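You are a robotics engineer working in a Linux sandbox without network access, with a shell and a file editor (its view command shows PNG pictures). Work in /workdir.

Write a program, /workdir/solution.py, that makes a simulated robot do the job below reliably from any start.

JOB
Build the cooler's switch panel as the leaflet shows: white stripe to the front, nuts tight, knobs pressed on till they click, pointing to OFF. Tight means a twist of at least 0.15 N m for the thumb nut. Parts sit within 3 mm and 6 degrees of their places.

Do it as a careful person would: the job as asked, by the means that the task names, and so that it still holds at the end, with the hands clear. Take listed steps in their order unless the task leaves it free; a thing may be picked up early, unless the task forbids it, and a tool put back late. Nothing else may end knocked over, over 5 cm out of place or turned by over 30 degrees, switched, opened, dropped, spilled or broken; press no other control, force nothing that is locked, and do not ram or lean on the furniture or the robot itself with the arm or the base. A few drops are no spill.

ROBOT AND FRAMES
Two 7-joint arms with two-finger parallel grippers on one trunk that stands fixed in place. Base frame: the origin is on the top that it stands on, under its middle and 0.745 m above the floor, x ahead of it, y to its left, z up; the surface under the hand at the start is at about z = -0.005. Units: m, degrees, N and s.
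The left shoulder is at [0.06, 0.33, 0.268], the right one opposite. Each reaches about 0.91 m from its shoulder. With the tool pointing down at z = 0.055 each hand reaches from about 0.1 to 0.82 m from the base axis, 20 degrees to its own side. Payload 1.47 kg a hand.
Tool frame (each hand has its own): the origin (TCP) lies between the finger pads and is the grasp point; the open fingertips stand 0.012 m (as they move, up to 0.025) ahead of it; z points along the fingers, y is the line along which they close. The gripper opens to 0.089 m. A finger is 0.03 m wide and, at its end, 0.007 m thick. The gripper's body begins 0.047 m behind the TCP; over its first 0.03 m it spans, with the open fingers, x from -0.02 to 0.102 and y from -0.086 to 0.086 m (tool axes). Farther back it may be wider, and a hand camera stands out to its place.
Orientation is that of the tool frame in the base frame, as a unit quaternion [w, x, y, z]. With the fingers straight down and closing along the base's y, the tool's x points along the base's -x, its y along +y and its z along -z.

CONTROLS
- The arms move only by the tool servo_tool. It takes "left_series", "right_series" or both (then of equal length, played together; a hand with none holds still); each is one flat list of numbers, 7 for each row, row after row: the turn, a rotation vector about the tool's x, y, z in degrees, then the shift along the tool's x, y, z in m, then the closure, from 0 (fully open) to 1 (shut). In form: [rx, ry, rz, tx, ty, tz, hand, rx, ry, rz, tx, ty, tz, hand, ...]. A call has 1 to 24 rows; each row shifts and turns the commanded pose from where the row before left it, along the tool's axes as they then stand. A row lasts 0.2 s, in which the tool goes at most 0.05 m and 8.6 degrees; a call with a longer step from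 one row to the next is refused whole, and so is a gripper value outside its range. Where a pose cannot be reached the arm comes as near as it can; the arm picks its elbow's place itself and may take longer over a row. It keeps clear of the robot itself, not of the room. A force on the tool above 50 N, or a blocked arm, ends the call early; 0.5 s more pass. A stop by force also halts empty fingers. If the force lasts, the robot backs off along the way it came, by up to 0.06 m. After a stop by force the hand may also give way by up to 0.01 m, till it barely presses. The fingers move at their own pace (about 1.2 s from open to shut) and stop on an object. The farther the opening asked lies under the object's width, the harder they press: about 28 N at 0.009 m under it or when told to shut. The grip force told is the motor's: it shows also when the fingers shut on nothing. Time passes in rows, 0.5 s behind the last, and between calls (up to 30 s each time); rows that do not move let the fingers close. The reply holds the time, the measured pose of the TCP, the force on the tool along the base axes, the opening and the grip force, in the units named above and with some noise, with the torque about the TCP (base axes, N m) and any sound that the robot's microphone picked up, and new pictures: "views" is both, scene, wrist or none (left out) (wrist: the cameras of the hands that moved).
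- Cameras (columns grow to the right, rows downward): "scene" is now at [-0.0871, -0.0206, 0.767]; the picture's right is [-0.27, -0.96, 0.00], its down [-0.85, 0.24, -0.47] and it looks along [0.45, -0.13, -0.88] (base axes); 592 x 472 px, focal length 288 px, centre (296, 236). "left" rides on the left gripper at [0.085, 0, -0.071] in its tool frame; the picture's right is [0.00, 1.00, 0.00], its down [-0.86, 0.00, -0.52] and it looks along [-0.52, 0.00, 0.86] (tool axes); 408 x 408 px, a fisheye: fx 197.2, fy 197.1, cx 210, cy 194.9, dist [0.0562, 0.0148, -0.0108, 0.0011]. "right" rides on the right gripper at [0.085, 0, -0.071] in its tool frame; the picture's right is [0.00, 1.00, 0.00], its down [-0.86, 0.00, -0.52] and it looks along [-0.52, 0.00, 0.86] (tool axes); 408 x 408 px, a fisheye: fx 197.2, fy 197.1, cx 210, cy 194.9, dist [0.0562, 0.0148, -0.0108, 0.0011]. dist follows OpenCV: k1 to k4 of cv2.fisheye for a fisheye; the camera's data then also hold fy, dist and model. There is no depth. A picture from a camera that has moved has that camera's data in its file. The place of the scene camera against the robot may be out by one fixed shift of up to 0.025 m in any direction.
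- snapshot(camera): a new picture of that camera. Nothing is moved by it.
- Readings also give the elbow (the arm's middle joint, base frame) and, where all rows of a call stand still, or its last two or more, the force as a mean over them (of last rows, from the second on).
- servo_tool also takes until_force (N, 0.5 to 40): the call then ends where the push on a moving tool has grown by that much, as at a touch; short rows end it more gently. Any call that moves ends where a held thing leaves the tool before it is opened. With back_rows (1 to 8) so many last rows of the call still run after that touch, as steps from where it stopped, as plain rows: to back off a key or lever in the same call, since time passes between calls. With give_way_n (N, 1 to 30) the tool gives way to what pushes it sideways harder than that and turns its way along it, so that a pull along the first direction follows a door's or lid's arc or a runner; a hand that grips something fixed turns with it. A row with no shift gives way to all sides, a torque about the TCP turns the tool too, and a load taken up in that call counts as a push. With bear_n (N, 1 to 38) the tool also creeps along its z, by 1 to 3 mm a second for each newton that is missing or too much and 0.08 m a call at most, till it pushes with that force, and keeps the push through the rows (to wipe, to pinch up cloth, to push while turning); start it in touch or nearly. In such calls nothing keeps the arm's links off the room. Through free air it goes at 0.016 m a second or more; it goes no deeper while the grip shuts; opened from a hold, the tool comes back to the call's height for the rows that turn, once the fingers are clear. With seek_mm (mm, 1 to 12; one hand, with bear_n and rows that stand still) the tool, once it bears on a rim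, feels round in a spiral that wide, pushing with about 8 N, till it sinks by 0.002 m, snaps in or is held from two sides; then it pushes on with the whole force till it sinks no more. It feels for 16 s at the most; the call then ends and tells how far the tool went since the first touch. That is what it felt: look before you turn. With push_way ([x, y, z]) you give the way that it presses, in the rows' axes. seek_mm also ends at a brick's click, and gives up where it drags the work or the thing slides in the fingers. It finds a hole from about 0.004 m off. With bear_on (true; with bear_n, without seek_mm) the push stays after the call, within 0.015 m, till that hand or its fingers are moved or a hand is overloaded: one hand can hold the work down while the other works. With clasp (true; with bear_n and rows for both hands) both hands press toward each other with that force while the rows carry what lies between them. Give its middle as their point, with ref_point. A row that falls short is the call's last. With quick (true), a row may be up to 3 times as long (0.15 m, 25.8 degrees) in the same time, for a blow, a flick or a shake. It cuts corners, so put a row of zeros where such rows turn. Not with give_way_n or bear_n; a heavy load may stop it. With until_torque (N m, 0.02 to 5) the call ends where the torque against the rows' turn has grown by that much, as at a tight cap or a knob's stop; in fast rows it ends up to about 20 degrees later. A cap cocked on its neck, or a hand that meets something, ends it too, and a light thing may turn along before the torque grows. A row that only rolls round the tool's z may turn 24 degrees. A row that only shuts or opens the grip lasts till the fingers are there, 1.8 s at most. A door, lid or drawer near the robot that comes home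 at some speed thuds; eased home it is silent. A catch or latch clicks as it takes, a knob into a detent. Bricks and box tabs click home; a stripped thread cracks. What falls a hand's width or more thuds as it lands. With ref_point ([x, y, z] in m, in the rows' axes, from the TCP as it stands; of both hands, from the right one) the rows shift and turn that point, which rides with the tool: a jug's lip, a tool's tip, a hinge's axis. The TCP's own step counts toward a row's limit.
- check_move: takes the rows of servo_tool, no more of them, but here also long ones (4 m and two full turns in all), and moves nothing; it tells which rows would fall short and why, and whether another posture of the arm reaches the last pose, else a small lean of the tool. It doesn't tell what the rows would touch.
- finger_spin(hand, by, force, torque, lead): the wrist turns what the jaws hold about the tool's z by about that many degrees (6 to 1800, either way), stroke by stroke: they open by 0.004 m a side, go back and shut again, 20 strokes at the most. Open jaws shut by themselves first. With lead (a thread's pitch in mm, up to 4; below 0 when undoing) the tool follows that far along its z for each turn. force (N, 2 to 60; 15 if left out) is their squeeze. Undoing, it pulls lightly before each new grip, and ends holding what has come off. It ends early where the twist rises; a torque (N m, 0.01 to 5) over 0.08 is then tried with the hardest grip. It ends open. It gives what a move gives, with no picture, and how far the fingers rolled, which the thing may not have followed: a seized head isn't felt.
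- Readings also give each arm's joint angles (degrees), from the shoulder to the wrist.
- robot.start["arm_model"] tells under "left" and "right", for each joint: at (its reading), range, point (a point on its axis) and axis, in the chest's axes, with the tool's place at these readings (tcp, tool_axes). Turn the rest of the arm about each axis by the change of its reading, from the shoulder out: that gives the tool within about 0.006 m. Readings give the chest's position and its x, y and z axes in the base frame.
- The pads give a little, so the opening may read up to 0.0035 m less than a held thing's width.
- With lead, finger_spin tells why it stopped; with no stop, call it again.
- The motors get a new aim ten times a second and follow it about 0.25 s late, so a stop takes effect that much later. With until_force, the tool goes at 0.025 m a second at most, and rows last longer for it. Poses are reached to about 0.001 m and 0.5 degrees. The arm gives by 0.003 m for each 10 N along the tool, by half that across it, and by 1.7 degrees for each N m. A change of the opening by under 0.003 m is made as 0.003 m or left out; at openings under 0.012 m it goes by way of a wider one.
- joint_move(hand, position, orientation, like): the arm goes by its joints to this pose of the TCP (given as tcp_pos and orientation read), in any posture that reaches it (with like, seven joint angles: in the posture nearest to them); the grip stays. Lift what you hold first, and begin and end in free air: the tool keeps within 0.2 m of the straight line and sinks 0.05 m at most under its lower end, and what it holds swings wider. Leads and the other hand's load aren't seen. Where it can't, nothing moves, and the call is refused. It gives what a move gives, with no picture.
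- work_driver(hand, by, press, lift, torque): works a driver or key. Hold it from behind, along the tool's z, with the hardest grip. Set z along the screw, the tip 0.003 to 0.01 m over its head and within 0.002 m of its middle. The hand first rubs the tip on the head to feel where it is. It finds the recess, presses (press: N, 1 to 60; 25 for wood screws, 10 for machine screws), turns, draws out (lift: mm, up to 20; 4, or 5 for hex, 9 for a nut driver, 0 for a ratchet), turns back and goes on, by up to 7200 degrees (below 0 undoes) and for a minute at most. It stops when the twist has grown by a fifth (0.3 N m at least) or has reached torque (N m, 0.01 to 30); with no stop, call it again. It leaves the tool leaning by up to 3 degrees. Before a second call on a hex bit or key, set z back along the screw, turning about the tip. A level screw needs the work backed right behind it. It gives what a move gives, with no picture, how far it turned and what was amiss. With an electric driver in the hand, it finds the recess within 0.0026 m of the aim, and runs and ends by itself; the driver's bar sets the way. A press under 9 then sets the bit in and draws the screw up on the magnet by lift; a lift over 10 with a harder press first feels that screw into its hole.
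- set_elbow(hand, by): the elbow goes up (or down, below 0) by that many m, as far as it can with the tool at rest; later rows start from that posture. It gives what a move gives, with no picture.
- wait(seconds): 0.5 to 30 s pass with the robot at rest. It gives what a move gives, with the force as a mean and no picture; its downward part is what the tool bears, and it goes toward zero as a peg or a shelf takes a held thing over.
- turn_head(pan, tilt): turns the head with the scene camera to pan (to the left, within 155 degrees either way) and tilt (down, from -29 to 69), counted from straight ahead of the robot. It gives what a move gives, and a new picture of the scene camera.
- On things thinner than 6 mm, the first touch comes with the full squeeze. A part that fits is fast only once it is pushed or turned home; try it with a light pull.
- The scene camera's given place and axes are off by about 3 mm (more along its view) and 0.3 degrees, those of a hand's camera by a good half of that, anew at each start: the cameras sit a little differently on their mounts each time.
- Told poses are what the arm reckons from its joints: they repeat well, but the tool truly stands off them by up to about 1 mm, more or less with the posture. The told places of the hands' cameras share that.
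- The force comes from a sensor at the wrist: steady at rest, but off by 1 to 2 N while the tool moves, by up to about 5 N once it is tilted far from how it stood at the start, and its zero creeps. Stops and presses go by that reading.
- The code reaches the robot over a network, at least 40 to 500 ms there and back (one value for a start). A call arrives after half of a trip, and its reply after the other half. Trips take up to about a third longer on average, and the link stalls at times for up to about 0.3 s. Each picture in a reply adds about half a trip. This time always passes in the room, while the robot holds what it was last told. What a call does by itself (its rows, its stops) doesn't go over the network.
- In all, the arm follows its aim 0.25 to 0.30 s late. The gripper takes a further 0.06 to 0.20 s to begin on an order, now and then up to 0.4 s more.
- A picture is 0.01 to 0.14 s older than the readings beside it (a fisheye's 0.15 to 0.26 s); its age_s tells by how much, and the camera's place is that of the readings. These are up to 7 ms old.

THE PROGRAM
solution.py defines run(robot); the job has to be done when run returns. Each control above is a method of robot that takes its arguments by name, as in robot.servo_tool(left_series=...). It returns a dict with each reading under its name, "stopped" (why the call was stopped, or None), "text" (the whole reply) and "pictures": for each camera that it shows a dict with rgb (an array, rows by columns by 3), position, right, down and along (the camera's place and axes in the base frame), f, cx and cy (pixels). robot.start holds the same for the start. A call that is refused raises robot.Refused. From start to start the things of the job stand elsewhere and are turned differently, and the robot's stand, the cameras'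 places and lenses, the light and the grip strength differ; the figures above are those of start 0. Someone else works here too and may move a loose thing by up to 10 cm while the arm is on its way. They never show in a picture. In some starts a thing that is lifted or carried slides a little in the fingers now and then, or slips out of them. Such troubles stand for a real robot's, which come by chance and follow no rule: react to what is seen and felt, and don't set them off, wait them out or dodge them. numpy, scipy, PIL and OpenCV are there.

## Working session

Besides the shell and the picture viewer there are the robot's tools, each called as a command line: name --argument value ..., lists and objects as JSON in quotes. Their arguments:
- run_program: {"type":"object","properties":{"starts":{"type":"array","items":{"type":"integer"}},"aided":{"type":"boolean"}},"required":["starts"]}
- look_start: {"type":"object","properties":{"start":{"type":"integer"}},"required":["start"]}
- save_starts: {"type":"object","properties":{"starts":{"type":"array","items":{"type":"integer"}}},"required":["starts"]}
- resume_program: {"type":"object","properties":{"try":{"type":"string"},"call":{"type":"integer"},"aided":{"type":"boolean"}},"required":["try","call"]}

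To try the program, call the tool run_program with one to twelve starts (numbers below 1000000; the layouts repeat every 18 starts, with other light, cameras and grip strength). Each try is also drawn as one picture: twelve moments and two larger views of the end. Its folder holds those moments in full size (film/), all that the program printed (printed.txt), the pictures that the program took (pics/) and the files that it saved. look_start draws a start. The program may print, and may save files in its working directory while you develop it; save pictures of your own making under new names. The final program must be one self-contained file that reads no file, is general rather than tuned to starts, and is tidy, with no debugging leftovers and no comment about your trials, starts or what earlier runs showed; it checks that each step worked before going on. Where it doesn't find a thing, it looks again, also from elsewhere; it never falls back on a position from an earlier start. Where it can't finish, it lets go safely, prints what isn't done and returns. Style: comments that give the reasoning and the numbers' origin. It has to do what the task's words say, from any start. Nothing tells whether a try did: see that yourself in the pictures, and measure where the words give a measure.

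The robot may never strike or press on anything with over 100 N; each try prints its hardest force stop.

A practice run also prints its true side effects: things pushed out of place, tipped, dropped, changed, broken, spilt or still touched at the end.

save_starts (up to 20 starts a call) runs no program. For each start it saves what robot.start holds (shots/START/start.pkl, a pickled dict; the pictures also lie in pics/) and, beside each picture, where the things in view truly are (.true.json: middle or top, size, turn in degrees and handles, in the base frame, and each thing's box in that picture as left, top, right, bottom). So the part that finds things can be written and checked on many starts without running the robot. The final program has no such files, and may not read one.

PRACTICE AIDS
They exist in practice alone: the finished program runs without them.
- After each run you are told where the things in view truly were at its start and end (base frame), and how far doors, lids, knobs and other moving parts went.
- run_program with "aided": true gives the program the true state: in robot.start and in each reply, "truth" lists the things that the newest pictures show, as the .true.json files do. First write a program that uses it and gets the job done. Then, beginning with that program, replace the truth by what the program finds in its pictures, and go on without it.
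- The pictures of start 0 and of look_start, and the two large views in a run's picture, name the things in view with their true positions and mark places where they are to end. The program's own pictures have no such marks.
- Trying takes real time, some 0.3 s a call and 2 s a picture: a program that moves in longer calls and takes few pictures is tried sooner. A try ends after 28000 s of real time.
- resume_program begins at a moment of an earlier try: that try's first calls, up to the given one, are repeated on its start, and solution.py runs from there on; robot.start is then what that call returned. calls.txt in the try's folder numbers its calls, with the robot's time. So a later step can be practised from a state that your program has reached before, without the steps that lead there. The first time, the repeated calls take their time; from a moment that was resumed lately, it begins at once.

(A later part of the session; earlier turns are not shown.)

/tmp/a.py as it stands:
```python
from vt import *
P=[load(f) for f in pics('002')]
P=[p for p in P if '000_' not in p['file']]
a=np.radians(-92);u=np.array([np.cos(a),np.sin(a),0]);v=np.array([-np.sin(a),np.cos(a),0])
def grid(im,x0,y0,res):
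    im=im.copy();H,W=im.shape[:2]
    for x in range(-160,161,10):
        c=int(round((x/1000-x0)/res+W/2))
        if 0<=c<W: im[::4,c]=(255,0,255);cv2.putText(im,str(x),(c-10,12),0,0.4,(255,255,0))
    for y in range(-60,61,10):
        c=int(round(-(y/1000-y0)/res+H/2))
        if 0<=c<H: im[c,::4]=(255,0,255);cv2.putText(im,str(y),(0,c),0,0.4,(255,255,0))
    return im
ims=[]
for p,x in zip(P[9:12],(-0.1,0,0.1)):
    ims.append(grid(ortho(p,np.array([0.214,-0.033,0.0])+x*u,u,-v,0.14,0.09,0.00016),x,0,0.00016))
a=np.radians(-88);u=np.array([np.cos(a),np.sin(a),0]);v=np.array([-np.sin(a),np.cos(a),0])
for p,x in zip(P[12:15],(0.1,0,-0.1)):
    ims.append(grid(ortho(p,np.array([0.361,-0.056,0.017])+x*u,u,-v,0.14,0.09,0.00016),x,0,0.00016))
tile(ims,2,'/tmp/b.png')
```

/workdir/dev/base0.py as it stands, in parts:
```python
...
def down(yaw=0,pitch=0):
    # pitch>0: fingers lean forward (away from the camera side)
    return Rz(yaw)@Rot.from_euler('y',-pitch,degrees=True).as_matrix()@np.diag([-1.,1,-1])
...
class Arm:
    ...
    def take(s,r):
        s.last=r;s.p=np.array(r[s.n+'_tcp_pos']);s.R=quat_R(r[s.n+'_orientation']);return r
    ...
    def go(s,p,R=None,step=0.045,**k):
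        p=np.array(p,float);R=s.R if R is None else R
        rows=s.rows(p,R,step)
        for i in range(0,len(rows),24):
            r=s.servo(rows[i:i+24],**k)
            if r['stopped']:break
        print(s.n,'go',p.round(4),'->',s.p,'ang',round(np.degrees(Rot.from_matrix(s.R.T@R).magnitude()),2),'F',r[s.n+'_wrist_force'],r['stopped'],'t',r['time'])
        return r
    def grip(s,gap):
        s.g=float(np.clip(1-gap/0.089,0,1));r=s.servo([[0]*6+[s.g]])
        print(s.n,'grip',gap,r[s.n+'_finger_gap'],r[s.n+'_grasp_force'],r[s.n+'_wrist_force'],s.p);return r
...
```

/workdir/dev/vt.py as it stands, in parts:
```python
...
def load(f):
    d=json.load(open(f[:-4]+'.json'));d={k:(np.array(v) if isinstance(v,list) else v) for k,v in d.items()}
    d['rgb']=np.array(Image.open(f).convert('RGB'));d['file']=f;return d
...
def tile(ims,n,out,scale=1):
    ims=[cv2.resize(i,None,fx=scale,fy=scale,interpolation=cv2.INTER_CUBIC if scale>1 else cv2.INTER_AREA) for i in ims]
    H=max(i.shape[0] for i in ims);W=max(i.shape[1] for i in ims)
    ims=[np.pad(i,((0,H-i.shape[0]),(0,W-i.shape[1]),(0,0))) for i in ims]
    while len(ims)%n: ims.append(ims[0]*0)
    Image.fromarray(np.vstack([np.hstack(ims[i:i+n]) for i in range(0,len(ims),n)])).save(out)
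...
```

View /tmp/b.png

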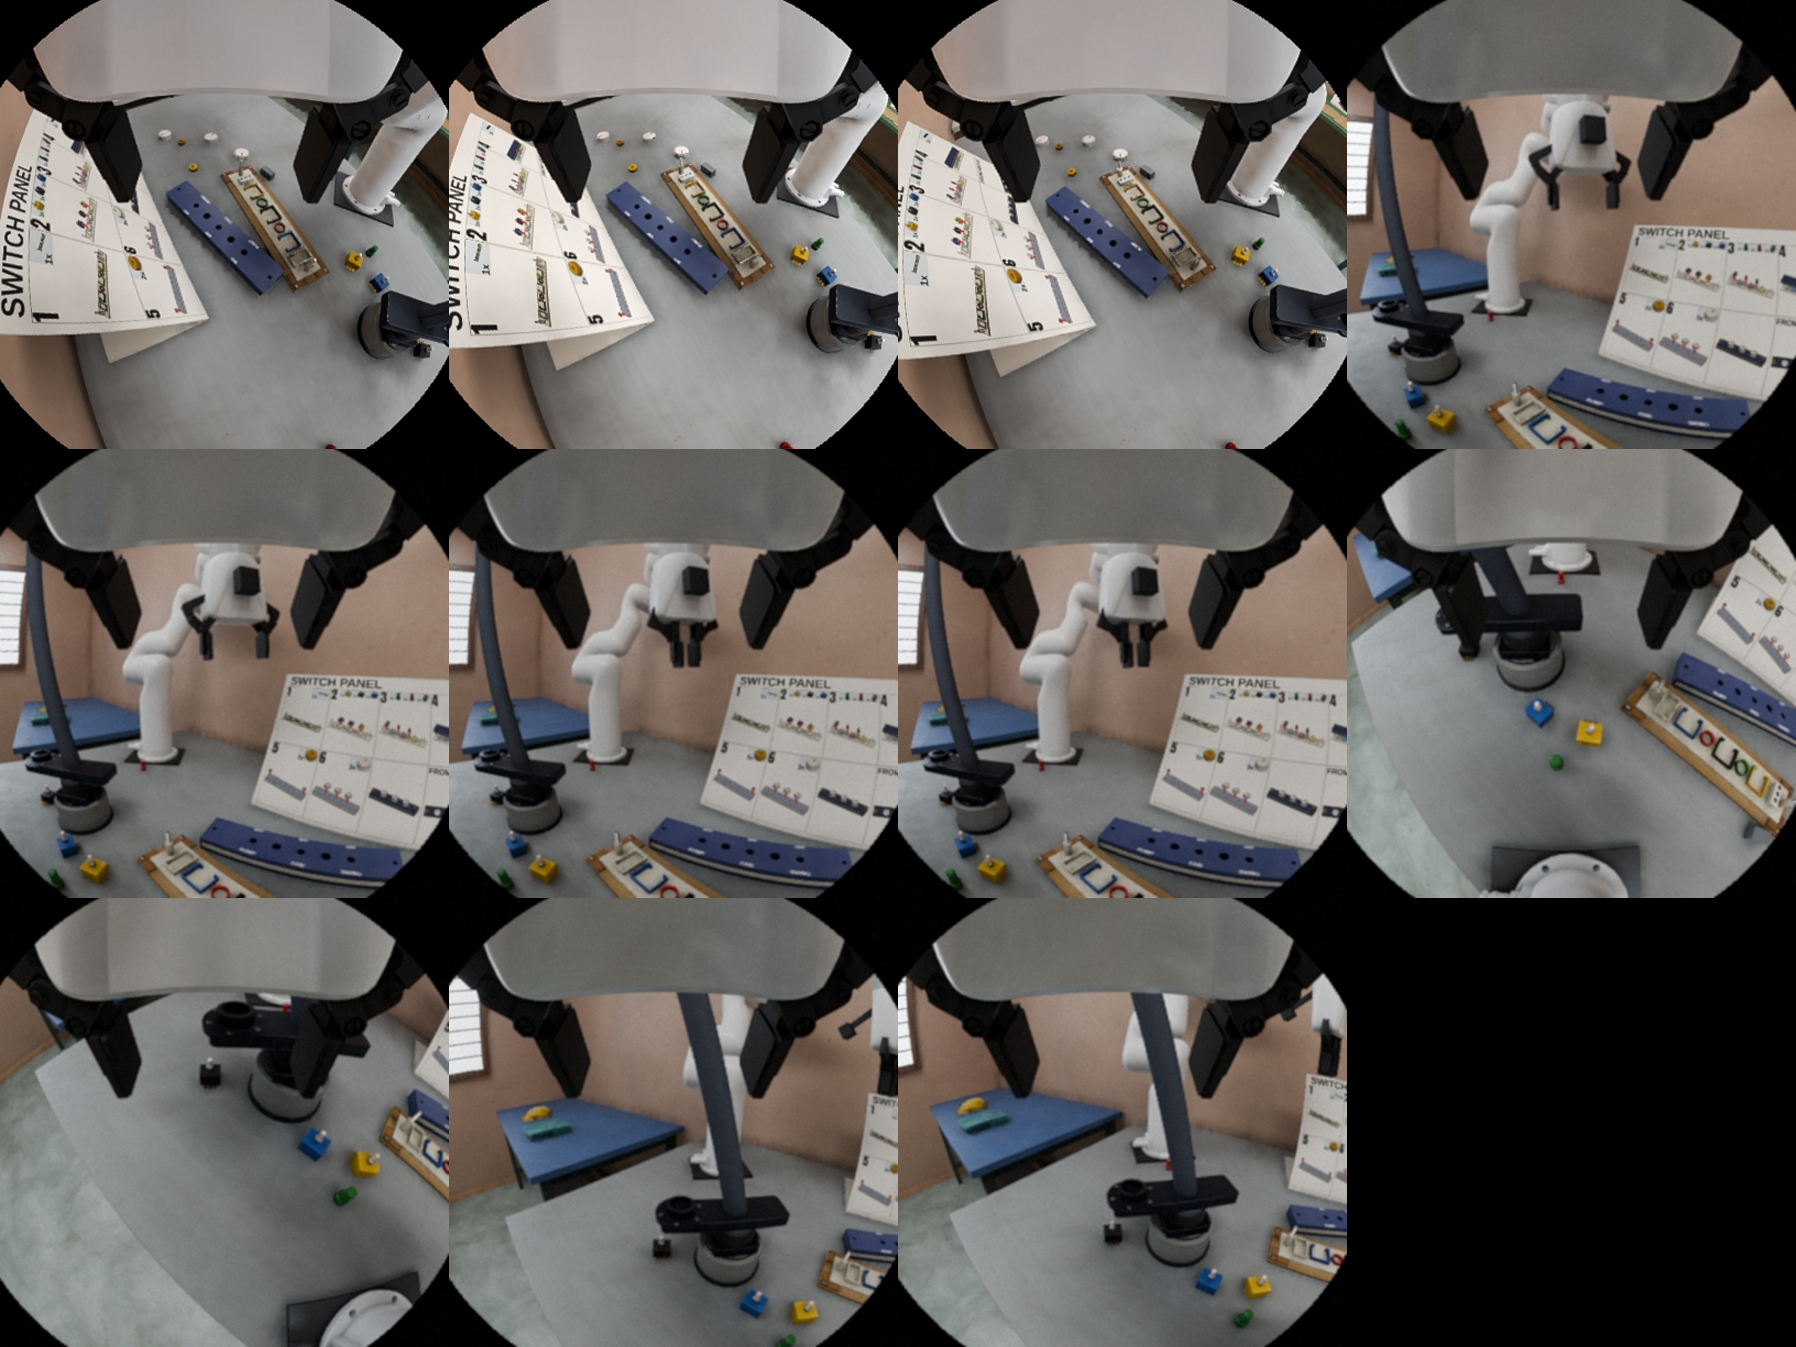

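```bash
cd /workdir/dev; echo $PYTHONPATH; cp /tmp/a.py t1.py; rm /tmp/b.png; python3 t1.py
```

```text
(no output)
```

View /tmp/b.png

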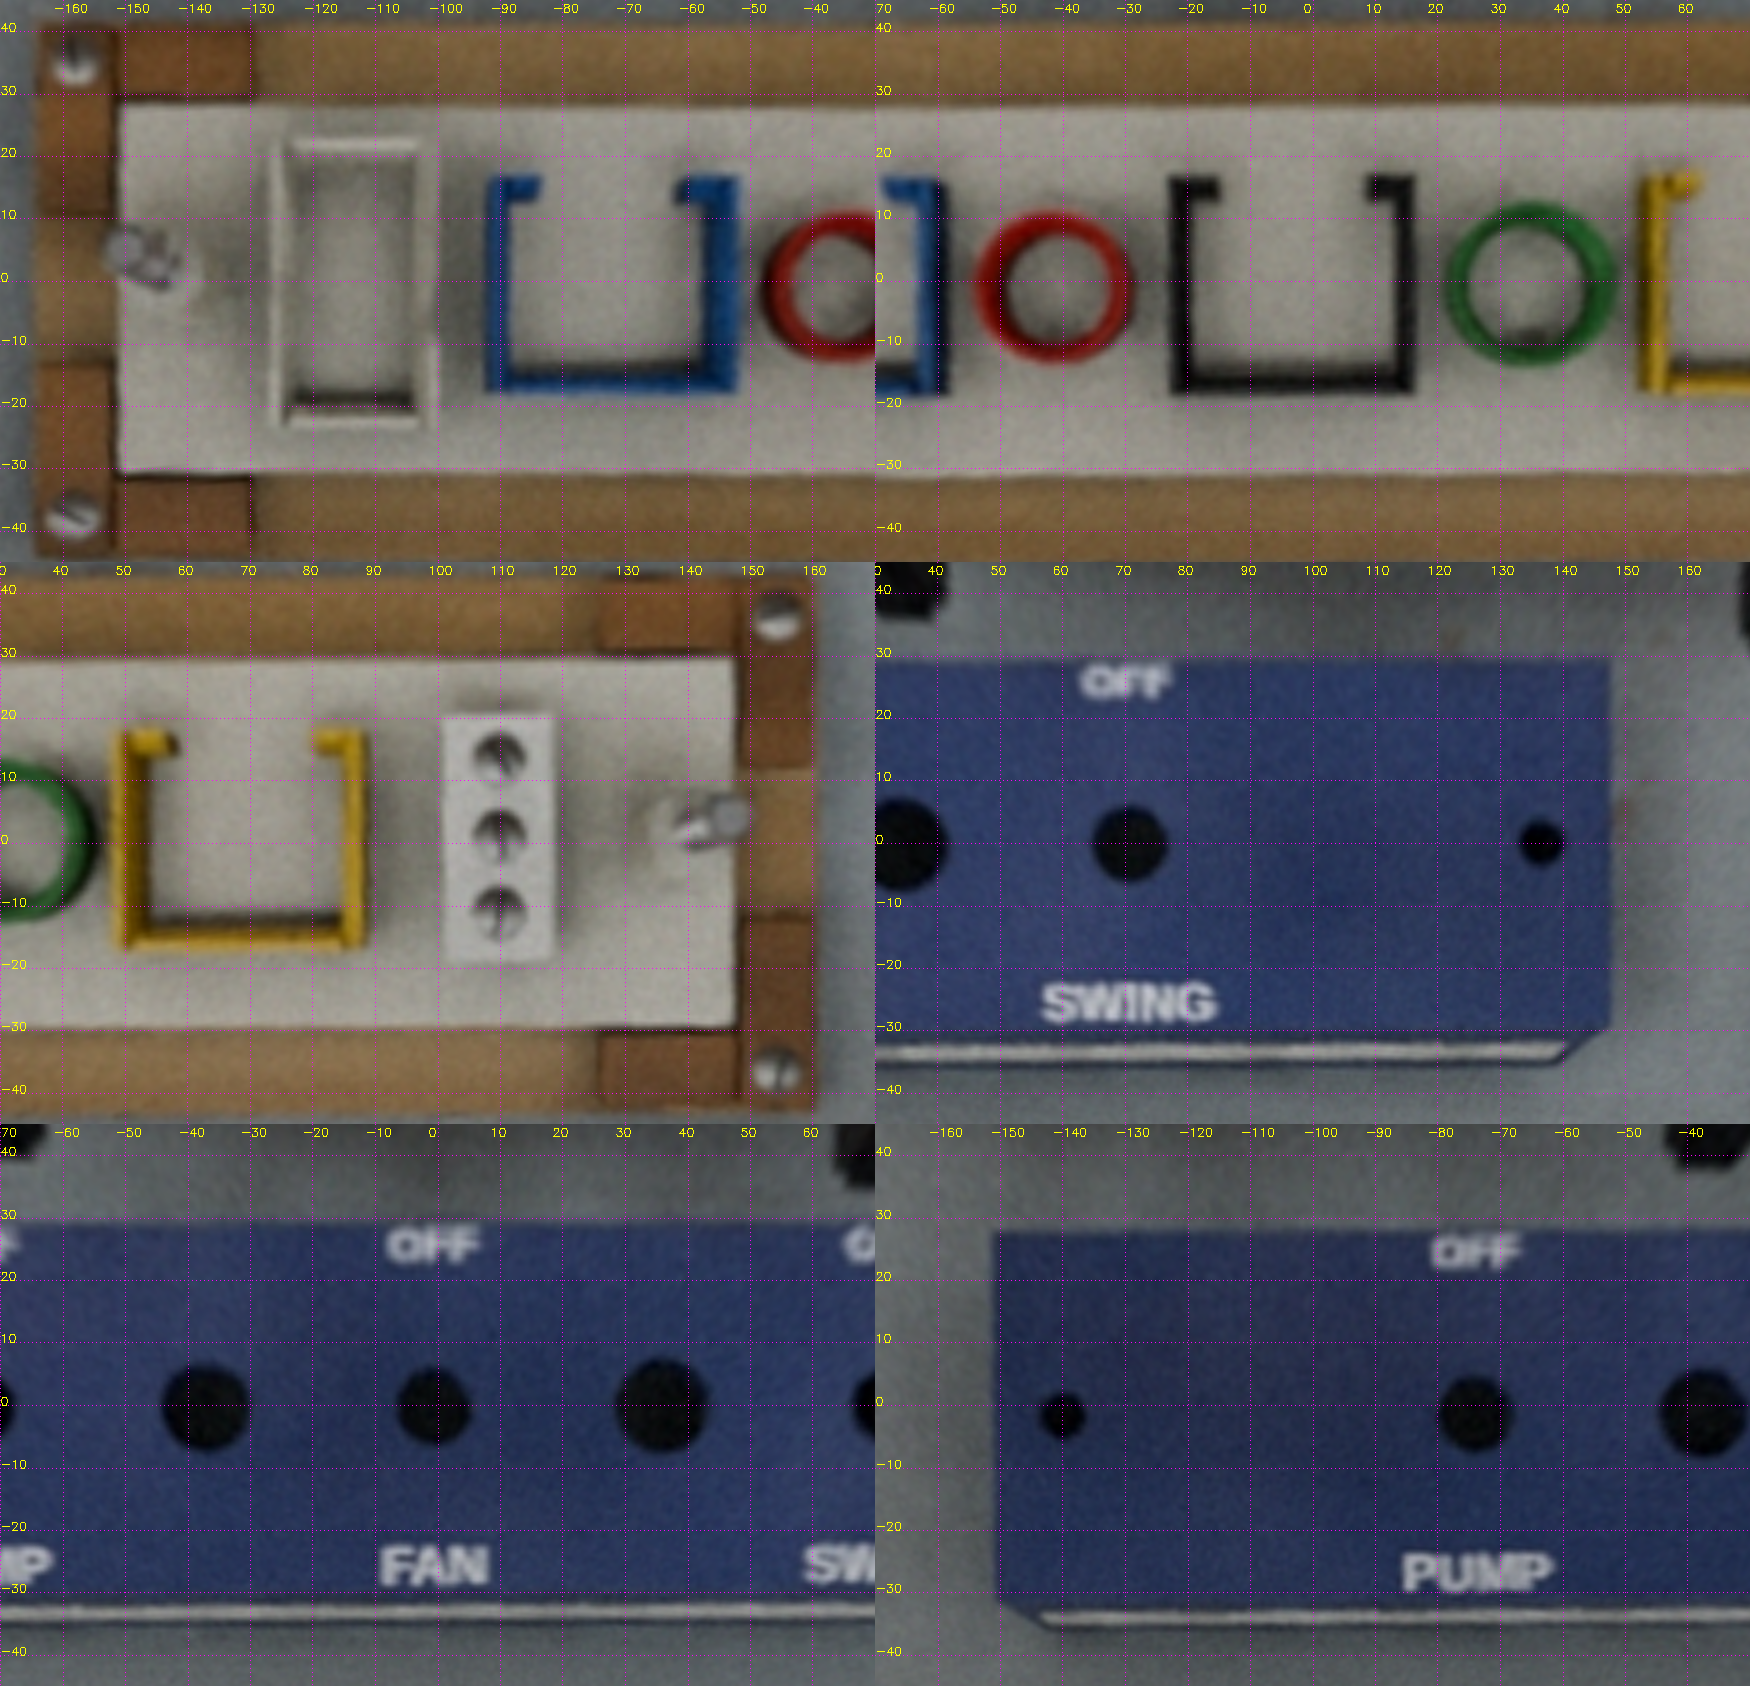

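```bash
cd /workdir/dev; cat >> base0.py <<'E'

# ---- kinematics (right-arm sign convention; left flips joints 1,3,5,7)
SIGN={'right':np.ones(7),'left':np.array([-1,1,-1,1,-1,1,-1.])}
SH={'right':np.array([0.06,-0.33,0.268]),'left':np.array([0.06,0.33,0.268])}
LIM=np.array([[-175,175],[-116,118],[-175,175],[-3,181],[-175,175],[-95,178],[-175,175.]])
OFF=np.array([[0,0,0],[0,0,0],[0,0,.293],[.0525,0,0],[-.0775,0,.3425],[0,0,0],[-.076,0,.097]])
def rot(ax,a):
    a=np.radians(a);c,s=np.cos(a),np.sin(a);M=np.zeros(np.shape(a)+(3,3));i,j=(ax+1)%3,(ax+2)%3
    M[...,ax,ax]=1;M[...,i,i]=c;M[...,j,j]=c;M[...,j,i]=s;M[...,i,j]=-s;return M
def fk(side,q):
    q=np.asarray(q)*SIGN[side];R=np.eye(3);p=SH[side];Rs=[];ps=[]
    for i in range(7):
        p=p+R@OFF[i];R=R@rot(2-i%2,q[...,i]);Rs.append(R);ps.append(np.broadcast_to(p,R.shape[:-1]))
    ps.append(p+R[...,2]*0.1498);Rs.append(R*[-1,-1,1]);return ps,Rs
def ik(side,p,R,q7=np.arange(-170,171,5.)):
    R6=(R*[-1,-1,1])@rot(2,-q7)
    W=p-R[:,2]*0.1498-R6@OFF[6]-SH[side]
    a=OFF[2]+OFF[3];b=OFF[4];la,lb=np.linalg.norm(a),np.linalg.norm(b);d=np.linalg.norm(W,axis=-1)
    out=[]
    with np.errstate(invalid='ignore'):
        q4=np.degrees(np.arccos((d*d-la*la-lb*lb)/(2*la*lb))+np.arctan2(a[0],a[2])-np.arctan2(b[0],b[2]))
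        w4=rot(1,-q4)@a+b; w6=np.einsum('nji,nj->ni',R6,W)
        s5=np.degrees(np.arcsin(-w6[:,1]/w4[:,0]))
        for q5 in (s5,180-s5):
            w5=np.einsum('nij,nj->ni',rot(2,-q5),w4)
            q6=np.degrees(np.arctan2(w5[:,0],w5[:,2])-np.arctan2(w6[:,0],w6[:,2]))
            M=R6@rot(1,-q6)@rot(2,-q5)@rot(1,-q4)
            for s in (1,-1):
                q1=np.degrees(np.arctan2(s*M[:,1,2],s*M[:,0,2]));q2=s*np.degrees(np.arccos(M[:,2,2]));q3=np.degrees(np.arctan2(s*M[:,2,1],-s*M[:,2,0]))
                out.append(np.stack([q1,q2,q3,q4,q5,q6,q7],1))
    Q=(np.concatenate(out)+179)%360-179
    return Q[((Q>LIM[:,0]+5)&(Q<LIM[:,1]-5)).all(1)]*SIGN[side]
def Rq(R):
    x,y,z,w=Rot.from_matrix(R).as_quat();return [float(w),float(x),float(y),float(z)]
def jm(s,p,R):
    p=np.array(p,float);Q=ik(s.n,p,R,np.arange(-168,169,1.))
    q=Q[np.argmin(abs(Q[:,2])+abs(Q[:,4])+0.3*np.maximum(abs(Q[:,6])-140,0))]
    try: r=s.take(s.r.joint_move(hand=s.n,position=p.tolist(),orientation=Rq(R),like=q.tolist()))
    except s.r.Refused as e: print('REFUSED',e);return
    print(s.n,'jm',p.round(4),'->',s.p,q.round(0),np.round(r[s.n+'_joint angles']-q,1),r['stopped'],r['time'])
Arm.jm=jm
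E
python3 - <<'E'
exec(open('/workdir/dev/base0.py').read())
q=np.array([41.85, 2.17, 6.0, 100.17, -0.09, 77.74, -132.16]);ps,Rs=fk('left',q);print(ps[-1],ps[3],Rs[-1].round(3))
Q=ik('left',ps[-1],Rs[-1],np.array([-132.16,-100]));print(Q.round(1));print(fk('left',Q)[0][-1])
E
cat > e3.py <<'E'
def run(robot):
    L=Arm(robot,'left');R=Arm(robot,'right');log=[]
    def snap(A,tag):
        r=A.take(robot.wait(seconds=0.5));s=A.snap();log.append((tag,A.n,{k:v for k,v in r.items() if k!='pictures'},s['pictures'][A.n],s.get('truth')))
    def view(A,t,yaw,pitch,d,tag,back=0.04):
        Rm=down(yaw,pitch);p=np.array(t)-Rm@np.array([back,0,d]);A.jm(p+[0,0,0.06],Rm);A.go(p,Rm);snap(A,tag);A.go(p+[0,0,0.06],Rm)
    L.jm([0.15,0.7,0.3],down(-90))
    R.go([0.3,-0.1,0.3])
    c=np.array([0.214,-0.033,0])
    for A in (R,L):
        for yaw,pitch,dy in ((180,0,0),(90,0,0.05),(-90,0,-0.05),(0,0,0.09),(0,0,-0.09),(20,25,0)):
            view(A,c+[0,dy,0],yaw,pitch,0.08,'chassis')
        A.jm([0.12,0,0.15],down(180))
        for g in (0.06,0.04,0.02,0.0):
            A.grip(g);snap(A,'finger')
        A.go([0.12,0,0.03]);A.go([0.12,0,0.0],until_force=3,step=0.002);print(A.last['text']);snap(A,'touch')
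        A.go([0.12,0,0.03]);A.grip(0.04);A.go([0.12,0,0.0],until_force=3,step=0.002);snap(A,'touch')
        A.go([0.12,0,0.03]);A.grip(0.089);A.go([0.12,0,-0.01],until_force=3,step=0.002);snap(A,'touch')
        A.go([0.15,0,0.2])
        if A is R:
            view(R,[0.308,-0.38,0],-120,40,0.07,'nut',0.0)
            view(R,[0.22,-0.415,0],-170,0,0.06,'knob',0.0)
            R.jm([0.15,-0.7,0.3],down(90))
    for name,t in (('blue',[0.338,0.291,0]),('fuse',[0.234,0.22,0])):
        for yaw,pitch in ((180,0),(90,0),(-90,0),(-100,45)):
            view(L,t,yaw,pitch,0.06 if pitch==0 else 0.09,name,0.04 if pitch==0 else 0)
    pickle.dump(log,open('log.pkl','wb'))
E
cat base0.py e3.py > ../solution.py
```

```text
[ 0.38948819 -0.03315718  0.31450924] [0.10346758 0.28370004 0.55881288] [[-1.     0.    -0.003]
 [ 0.     1.    -0.001]
 [ 0.003 -0.001 -1.   ]]
[]
[]
```

run_program --starts '[12]' --aided true

```text
start 12: the program ran to its end; ended at 218 s after 169 calls; force stops 0; side effects: none; picture: runs/005_start12/film.png
truly, at the start (base frame, m): blue switch middle [0.338, 0.291, 0.011], turned -111.0 degrees; black switch middle [0.36, 0.351, 0.011], turned -73.0 degrees; yellow switch middle [0.369, 0.167, 0.011], turned -92.0 degrees; capacitor middle [0.299, 0.224, 0.001], turned 23.0 degrees; pilot lamp middle [0.223, 0.268, 0.006], turned 134.0 degrees; fuse holder middle [0.234, 0.185, 0.007], turned 6.0 degrees; face plate middle [0.361, -0.056, 0.004], turned -88.0 degrees; thumb nut middle [0.347, -0.266, -0.002], turned 10.0 degrees; thumb nut middle [0.308, -0.38, -0.002], turned 3.0 degrees; pointer knob middle [0.167, -0.25, 0.0], turned -49.0 degrees; pointer knob middle [0.212, -0.332, 0.0], turned -174.0 degrees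; pointer knob middle [0.22, -0.415, 0.0], turned -95.0 degrees; panel leaflet middle [0.547, -0.027, 0.124], turned -90.0 degrees; panel chassis middle [0.214, -0.033, 0.021], turned -92.0 degrees
truly, at the end (base frame, m): blue switch middle [0.338, 0.291, 0.011], turned -111.0 degrees; black switch middle [0.36, 0.351, 0.011], turned -73.0 degrees; yellow switch middle [0.369, 0.167, 0.011], turned -92.0 degrees; capacitor middle [0.299, 0.224, 0.001], turned 23.0 degrees; pilot lamp middle [0.223, 0.268, 0.006], turned 134.0 degrees; fuse holder middle [0.234, 0.185, 0.007], turned 6.0 degrees; face plate middle [0.361, -0.056, 0.004], turned -88.0 degrees; thumb nut middle [0.347, -0.266, -0.002], turned 10.0 degrees; thumb nut middle [0.308, -0.38, -0.002], turned 3.0 degrees; pointer knob middle [0.167, -0.25, 0.0], turned -49.0 degrees; pointer knob middle [0.212, -0.332, 0.0], turned -174.0 degrees; pointer knob middle [0.22, -0.415, 0.0], turned -95.0 degrees; panel chassis middle [0.214, -0.033, 0.021], turned -92.0 degrees; panel leaflet middle [0.547, -0.027, 0.124], turned -90.0 degrees
40.   0. 170.   0.  50.   9.] [-0.2 -0.1  0.1  0.1  0.1  0.  -0.1] None 165.5
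left go [0.298 0.291 0.06 ] -> [0.2978 0.2907 0.0608] ang 0.38 F [-0.1, -0.2, 0.0] None t 166.5
left go [0.298 0.291 0.12 ] -> [0.2981 0.2905 0.1198] ang 0.26 F [0.1, 0.3, -0.3] None t 168.8
left jm [0.338 0.331 0.12 ] -> [0.3376 0.3306 0.1199] [  0. -29.  -0. 163.  -0.  46. -90.] [ 1.4  0.  -1.6 -0.  -0.9  0.1  0.8] None 171.5
left go [0.338 0.331 0.06 ] -> [0.3382 0.3319 0.0611] ang 0.49 F [0.1, 0.1, 0.2] None t 172.5
left go [0.338 0.331 0.12 ] -> [0.3378 0.3308 0.1189] ang 0.2 F [-0.2, 0.4, -0.5] None t 174.7
left jm [0.338 0.251 0.12 ] -> [0.3378 0.2511 0.1201] [ 16. -27.  -0. 161.  -0.  45. 106.] [ 0.1 -0.1 -0.2 -0.1  0.2  0.2 -0.3] None 179.2
left go [0.338 0.251 0.06 ] -> [0.3377 0.251  0.0599] ang 0.37 F [-0.2, 0.3, 0.0] None t 180.2
left go [0.338 0.251 0.12 ] -> [0.3381 0.2513 0.1204] ang 0.36 F [-0.3, 0.2, -0.2] None t 182.6
left jm [0.3491 0.3537 0.1236] -> [0.3491 0.3537 0.1244] [-31.  -2.   1. 144.  34.  74.  30.] [ 3.1 -0.2 -3.1  0.1 -0.1 -0.1  0.1] None 184.8
left go [0.3491 0.3537 0.0636] -> [0.3485 0.3533 0.0627] ang 0.24 F [0.4, 0.7, -0.1] None t 185.8
left go [0.3491 0.3537 0.1236] -> [0.3496 0.3534 0.124 ] ang 0.15 F [0.8, 0.7, -0.3] None t 188.8
REFUSED it found no way there; nothing moved
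left go [0.194 0.22  0.06 ] -> [0.1945 0.2204 0.0591] ang 0.34 F [-0.2, 0.0, -0.1] None t 193.7
left go [0.194 0.22  0.12 ] -> [0.1934 0.2203 0.1203] ang 0.26 F [-0.6, 0.1, -0.3] None t 195.8
left jm [0.234 0.26  0.12 ] -> [0.234  0.2609 0.1199] [ -9. -68.  37. 176.  36.  72. -96.] [ 2.7  1.7 -2.9  0.3 -3.1 -1.9  2.4] None 200.1
left go [0.234 0.26  0.06 ] -> [0.2335 0.2596 0.0605] ang 0.3 F [-0.6, 0.2, 0.1] None t 202.6
left go [0.234 0.26  0.12 ] -> [0.2345 0.2597 0.1199] ang 0.48 F [-0.4, 0.1, -0.2] None t 204.8
left jm [0.234 0.18  0.12 ] -> [0.2339 0.1804 0.1205] [ 41. -44.  -0. 172.  -0.  52. 131.] [-2.1 -0.   2.7 -0.1  2.1  0.3 -1.4] None 208.6
left go [0.234 0.18  0.06 ] -> [0.2335 0.1799 0.0598] ang 0.23 F [-0.1, -0.1, 0.0] None t 209.6
left go [0.234 0.18  0.12 ] -> [0.2338 0.1795 0.1201] ang 0.38 F [-0.3, 0.1, -0.6] None t 211.7
left jm [0.2451 0.2827 0.1236] -> [0.2448 0.2831 0.124 ] [-27. -29.  -1. 168.  35.  75.  33.] [-0.5  0.   0.2 -0.  -0.   0.2 -0.1] None 214.4
left go [0.2451 0.2827 0.0636] -> [0.246  0.2826 0.0634] ang 0.15 F [0.5, 0.5, -0.2] None t 216.2
left go [0.2451 0.2827 0.1236] -> [0.2441 0.2822 0.1236] ang 0.23 F [0.6, 0.7, -0.4] None t 218.3
```

```bash
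cd /workdir/dev; grep -E " jm |REFUS|stopped|grip|0\.12 +0\. " ../runs/005*/printed.txt | cut -c1-190 | head -70; python3 -c "
from vt import *
import pickle
L=pickle.load(open(glob.glob('../runs/005*/log.pkl')[0],'rb'))
print([(i,l[0],l[1][0]) for i,l in enumerate(L)])
tile([l[3]['rgb'][140:340,30:390] for l in L if l[0] in('finger','touch')][:9]+[L[i][3]['rgb'][100:300,30:390][::-1,::-1] for i in (13,31,35)],3,'/tmp/b.png',1.7)
"
```

```text
left jm [0.15 0.7  0.3 ] -> [0.1497 0.6999 0.2998] [-75. -19.  -1. 124.  -0.  75.  14.] [ 2.5  0.1 -2.2 -0.1 -0.6  0.1  0.8] None 4.0
right jm [ 0.174 -0.033  0.14 ] -> [ 0.174  -0.0327  0.1399] [ 69. -23.   0. 155.   0.  48.  69.] [-2.4  0.2  2.6 -0.1  1.   0.2 -0.6] None 10.4
right jm [0.214 0.057 0.14 ] -> [0.2138 0.0572 0.1399] [ 63.  -3.   5. 136.   0.  47. 158.] [-5.   0.   5.2 -0.2  0.   0.1  0.2] None 16.1
right jm [ 0.214 -0.123  0.14 ] -> [ 0.2139 -0.1235  0.1399] [ 53. -38.   1. 165.   0.  53. -37.] [-0.5 -0.3  0.5  0.2  0.3 -0.1 -0.1] None 23.9
right jm [0.254 0.057 0.14 ] -> [0.254  0.0569 0.1392] [ -13.   -0.   76.  133.    0.   47. -117.] [ 17.5   0.5 -17.4  -0.1  -0.8   0.1   0.5] None 29.5
right jm [ 0.254 -0.123  0.14 ] -> [ 0.2538 -0.1229  0.1401] [  47.  -31.   -0.  161.   -0.   50. -133.] [ 0.7 -0.2 -0.6  0.2 -0.4 -0.1  0.5] None 34.6
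right jm [ 0.2163 -0.0322  0.1494] -> [ 0.2162 -0.0316  0.1498] [  70.  -30.   -0.  164.  -35.   34. -103.] [-0.5  0.2  0.8 -0.2  0.7  0.1 -0.3] None 39.2
right jm [0.12 0.   0.15] -> [0.12   0.0003 0.1501] [ 81. -20.  -1. 151.  -0.  49.  80.] [-3.8  0.1  3.8 -0.2  2.   0.2 -1.6] None 46.7
right grip 0.06 0.06 0.0 [0.1, 0.1, 0.2] [0.1201 0.0002 0.1501]
right grip 0.04 0.04 0.1 [0.0, -0.2, 0.4] [0.12   0.0002 0.15  ]
right grip 0.02 0.02 0.1 [0.1, -0.1, 0.0] [0.1201 0.0002 0.15  ]
right grip 0.0 0.0 22.7 [0.2, -0.3, 0.0] [0.1201 0.0002 0.1499]
right go [0.12 0.   0.03] -> [1.201e-01 1.000e-04 3.010e-02] ang 0.16 F [0.1, 0.0, -0.1] None t 57.3
right go [0.12 0.   0.  ] -> [ 0.1199 -0.0003  0.0154] ang 0.16 F [0.1, -0.2, 0.4] stopped in row 9 (right hand): the force on the tool changed by as much as was asked; the commanded pose no
stopped in row 9 (right hand): the force on the tool changed by as much as was asked; the commanded pose now lies on the row's line, as far along as the tool got
right go [0.12 0.   0.03] -> [0.1201 0.0002 0.0301] ang 0.11 F [0.7, -0.3, -0.2] None t 61.7
right grip 0.04 0.04 0.1 [0.0, -0.1, -0.1] [0.1201 0.0002 0.03  ]
right go [0.12 0.   0.  ] -> [0.12   0.0006 0.015 ] ang 0.11 F [0.0, -0.6, 1.4] stopped in row 10 (right hand): the force on the tool changed by as much as was asked; the commanded pose now 
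right go [0.12 0.   0.03] -> [ 0.1203 -0.0007  0.03  ] ang 0.11 F [0.0, 0.1, -0.1] None t 67.5
right grip 0.089 0.0887 0.0 [0.1, -0.2, 0.1] [ 1.203e-01 -1.000e-04  2.980e-02]
right go [ 0.12  0.   -0.01] -> [0.1201 0.0002 0.0033] ang 0.0 F [-0.2, 0.0, 0.8] stopped in row 16 (right hand): the force on the tool changed by as much as was asked; the commanded pose no
right jm [ 0.3305 -0.341   0.1136] -> [ 0.3308 -0.3414  0.1135] [ 18.  -3.   0. 144. -27.  73. -26.] [ 3.9  0.1 -3.9 -0.  -0.3  0.1  0.3] None 78.4
right jm [ 0.22  -0.415  0.12 ] -> [ 0.2195 -0.4145  0.12  ] [  9. -76. -43. 176. -42.  79.  -4.] [ 2.8 -2.4 -2.2 -0.4 -2.4  2.7  2.5] None 83.8
right jm [ 0.15 -0.7   0.3 ] -> [ 0.1499 -0.7005  0.2998] [-75. -19.  -1. 124.  -0.  75.  14.] [ 2.  -0.  -1.7 -0.  -0.5 -0.2  0.7] None 89.4
left jm [ 0.174 -0.033  0.14 ] -> [ 0.1733 -0.0334  0.1398] [ 75. -10.  -2. 143.  -1.  47.  73.] [-3.4  0.2  3.4 -0.2  0.8  0.3 -0.5] None 93.0
left jm [0.214 0.057 0.14 ] -> [0.2143 0.0569 0.1404] [ 62. -24.  -1. 155.  -1.  48. -29.] [-0.9 -0.   0.7 -0.1  0.6  0.  -0.7] None 98.9
left jm [ 0.214 -0.123  0.14 ] -> [ 0.2139 -0.1231  0.1403] [ 73.   8.  -2. 123.   0.  49. 161.] [-6.1 -0.1  6.3  0.  -1.2  0.   1. ] None 106.5
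left jm [0.254 0.057 0.14 ] -> [0.2537 0.0573 0.1401] [  56.  -19.   -1.  152.   -1.   47. -125.] [ 2.  -0.2 -2.   0.1 -0.6  0.1  0.3] None 116.2
left jm [ 0.254 -0.123  0.14 ] -> [ 0.254  -0.1222  0.1401] [  66.   10.    1.  120.   -0.   50. -113.] [ 1.  -0.  -1.1  0.1  0.3  0.1 -0.2] None 121.6
left jm [ 0.2163 -0.0322  0.1494] -> [ 0.2164 -0.0321  0.1503] [ 78.  -5.   1. 138. -31.  55. -62.] [-5.5 -0.2  5.4  0.1  0.5 -0.2 -0.2] None 127.5
left jm [0.12 0.   0.15] -> [0.1199 0.0005 0.1504] [ 81. -20.  -1. 151.  -0.  49.  80.] [-3.5 -0.   3.6 -0.1  1.5  0.2 -1. ] None 134.1
left grip 0.06 0.06 0.0 [0.0, 0.0, -0.2] [ 0.1198 -0.0006  0.1507]
left grip 0.04 0.04 0.1 [0.1, -0.1, -0.4] [ 0.1198 -0.0006  0.1506]
left grip 0.02 0.02 0.1 [0.0, 0.0, -0.3] [ 0.1198 -0.0006  0.1506]
left grip 0.0 0.0 22.2 [0.2, -0.1, -0.1] [ 0.1198 -0.0006  0.1505]
left go [0.12 0.   0.03] -> [ 0.12   -0.0003  0.0294] ang 0.11 F [-0.4, 0.3, 0.0] None t 144.7
left go [0.12 0.   0.  ] -> [1.201e-01 1.000e-04 1.530e-02] ang 0.11 F [-0.2, 0.9, 2.6] stopped in row 9 (left hand): the force on the tool changed by as much as was asked; the commanded pos
stopped in row 9 (left hand): the force on the tool changed by as much as was asked; the commanded pose now lies on the row's line, as far along as the tool got
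left go [0.12 0.   0.03] -> [1.197e-01 1.000e-04 3.000e-02] ang 0.11 F [-0.2, -0.2, 0.1] None t 149.1
left grip 0.04 0.04 0.2 [0.0, 0.0, 0.0] [0.1197 0.0002 0.0298]
left go [0.12 0.   0.  ] -> [ 0.1196 -0.0003  0.015 ] ang 0.0 F [0.2, 0.2, 0.6] stopped in row 10 (left hand): the force on the tool changed by as much as was asked; the commanded pose now l
left go [0.12 0.   0.03] -> [0.1204 0.0003 0.0297] ang 0.11 F [-0.1, 0.2, 0.1] None t 155.3
left grip 0.089 0.0887 0.1 [0.0, 0.0, -0.3] [ 0.1201 -0.      0.0298]
left go [ 0.12  0.   -0.01] -> [ 1.205e-01 -1.000e-04  3.400e-03] ang 0.0 F [0.0, 0.2, 0.1] stopped in row 16 (left hand): the force on the tool changed by as much as was asked; the commande
left jm [0.298 0.291 0.12 ] -> [0.2977 0.2915 0.1197] [  9. -40.   0. 170.   0.  50.   9.] [-0.2 -0.1  0.1  0.1  0.1  0.  -0.1] None 165.5
left jm [0.338 0.331 0.12 ] -> [0.3376 0.3306 0.1199] [  0. -29.  -0. 163.  -0.  46. -90.] [ 1.4  0.  -1.6 -0.  -0.9  0.1  0.8] None 171.5
left jm [0.338 0.251 0.12 ] -> [0.3378 0.2511 0.1201] [ 16. -27.  -0. 161.  -0.  45. 106.] [ 0.1 -0.1 -0.2 -0.1  0.2  0.2 -0.3] None 179.2
left jm [0.3491 0.3537 0.1236] -> [0.3491 0.3537 0.1244] [-31.  -2.   1. 144.  34.  74.  30.] [ 3.1 -0.2 -3.1  0.1 -0.1 -0.1  0.1] None 184.8
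REFUSED it found no way there; nothing moved
left jm [0.234 0.26  0.12 ] -> [0.234  0.2609 0.1199] [ -9. -68.  37. 176.  36.  72. -96.] [ 2.7  1.7 -2.9  0.3 -3.1 -1.9  2.4] None 200.1
left jm [0.234 0.18  0.12 ] -> [0.2339 0.1804 0.1205] [ 41. -44.  -0. 172.  -0.  52. 131.] [-2.1 -0.   2.7 -0.1  2.1  0.3 -1.4] None 208.6
left jm [0.2451 0.2827 0.1236] -> [0.2448 0.2831 0.124 ] [-27. -29.  -1. 168.  35.  75.  33.] [-0.5  0.   0.2 -0.  -0.   0.2 -0.1] None 214.4
[(0, 'chassis', 'r'), (1, 'chassis', 'r'), (2, 'chassis', 'r'), (3, 'chassis', 'r'), (4, 'chassis', 'r'), (5, 'chassis', 'r'), (6, 'finger', 'r'), (7, 'finger', 'r'), (8, 'finger', 'r'), (9, 'finger', 'r'), (10, 'touch', 'r'), (11, 'touch', 'r'), (12, 'touch', 'r'), (13, 'nut', 'r'), (14, 'knob', 'r'), (15, 'chassis', 'l'), (16, 'chassis', 'l'), (17, 'chassis', 'l'), (18, 'chassis', 'l'), (19, 'chassis', 'l'), (20, 'chassis', 'l'), (21, 'finger', 'l'), (22, 'finger', 'l'), (23, 'finger', 'l'), (24, 'finger', 'l'), (25, 'touch', 'l'), (26, 'touch', 'l'), (27, 'touch', 'l'), (28, 'blue', 'l'), (29, 'blue', 'l'), (30, 'blue', 'l'), (31, 'blue', 'l'), (32, 'fuse', 'l'), (33, 'fuse', 'l'), (34, 'fuse', 'l'), (35, 'fuse', 'l')]
```

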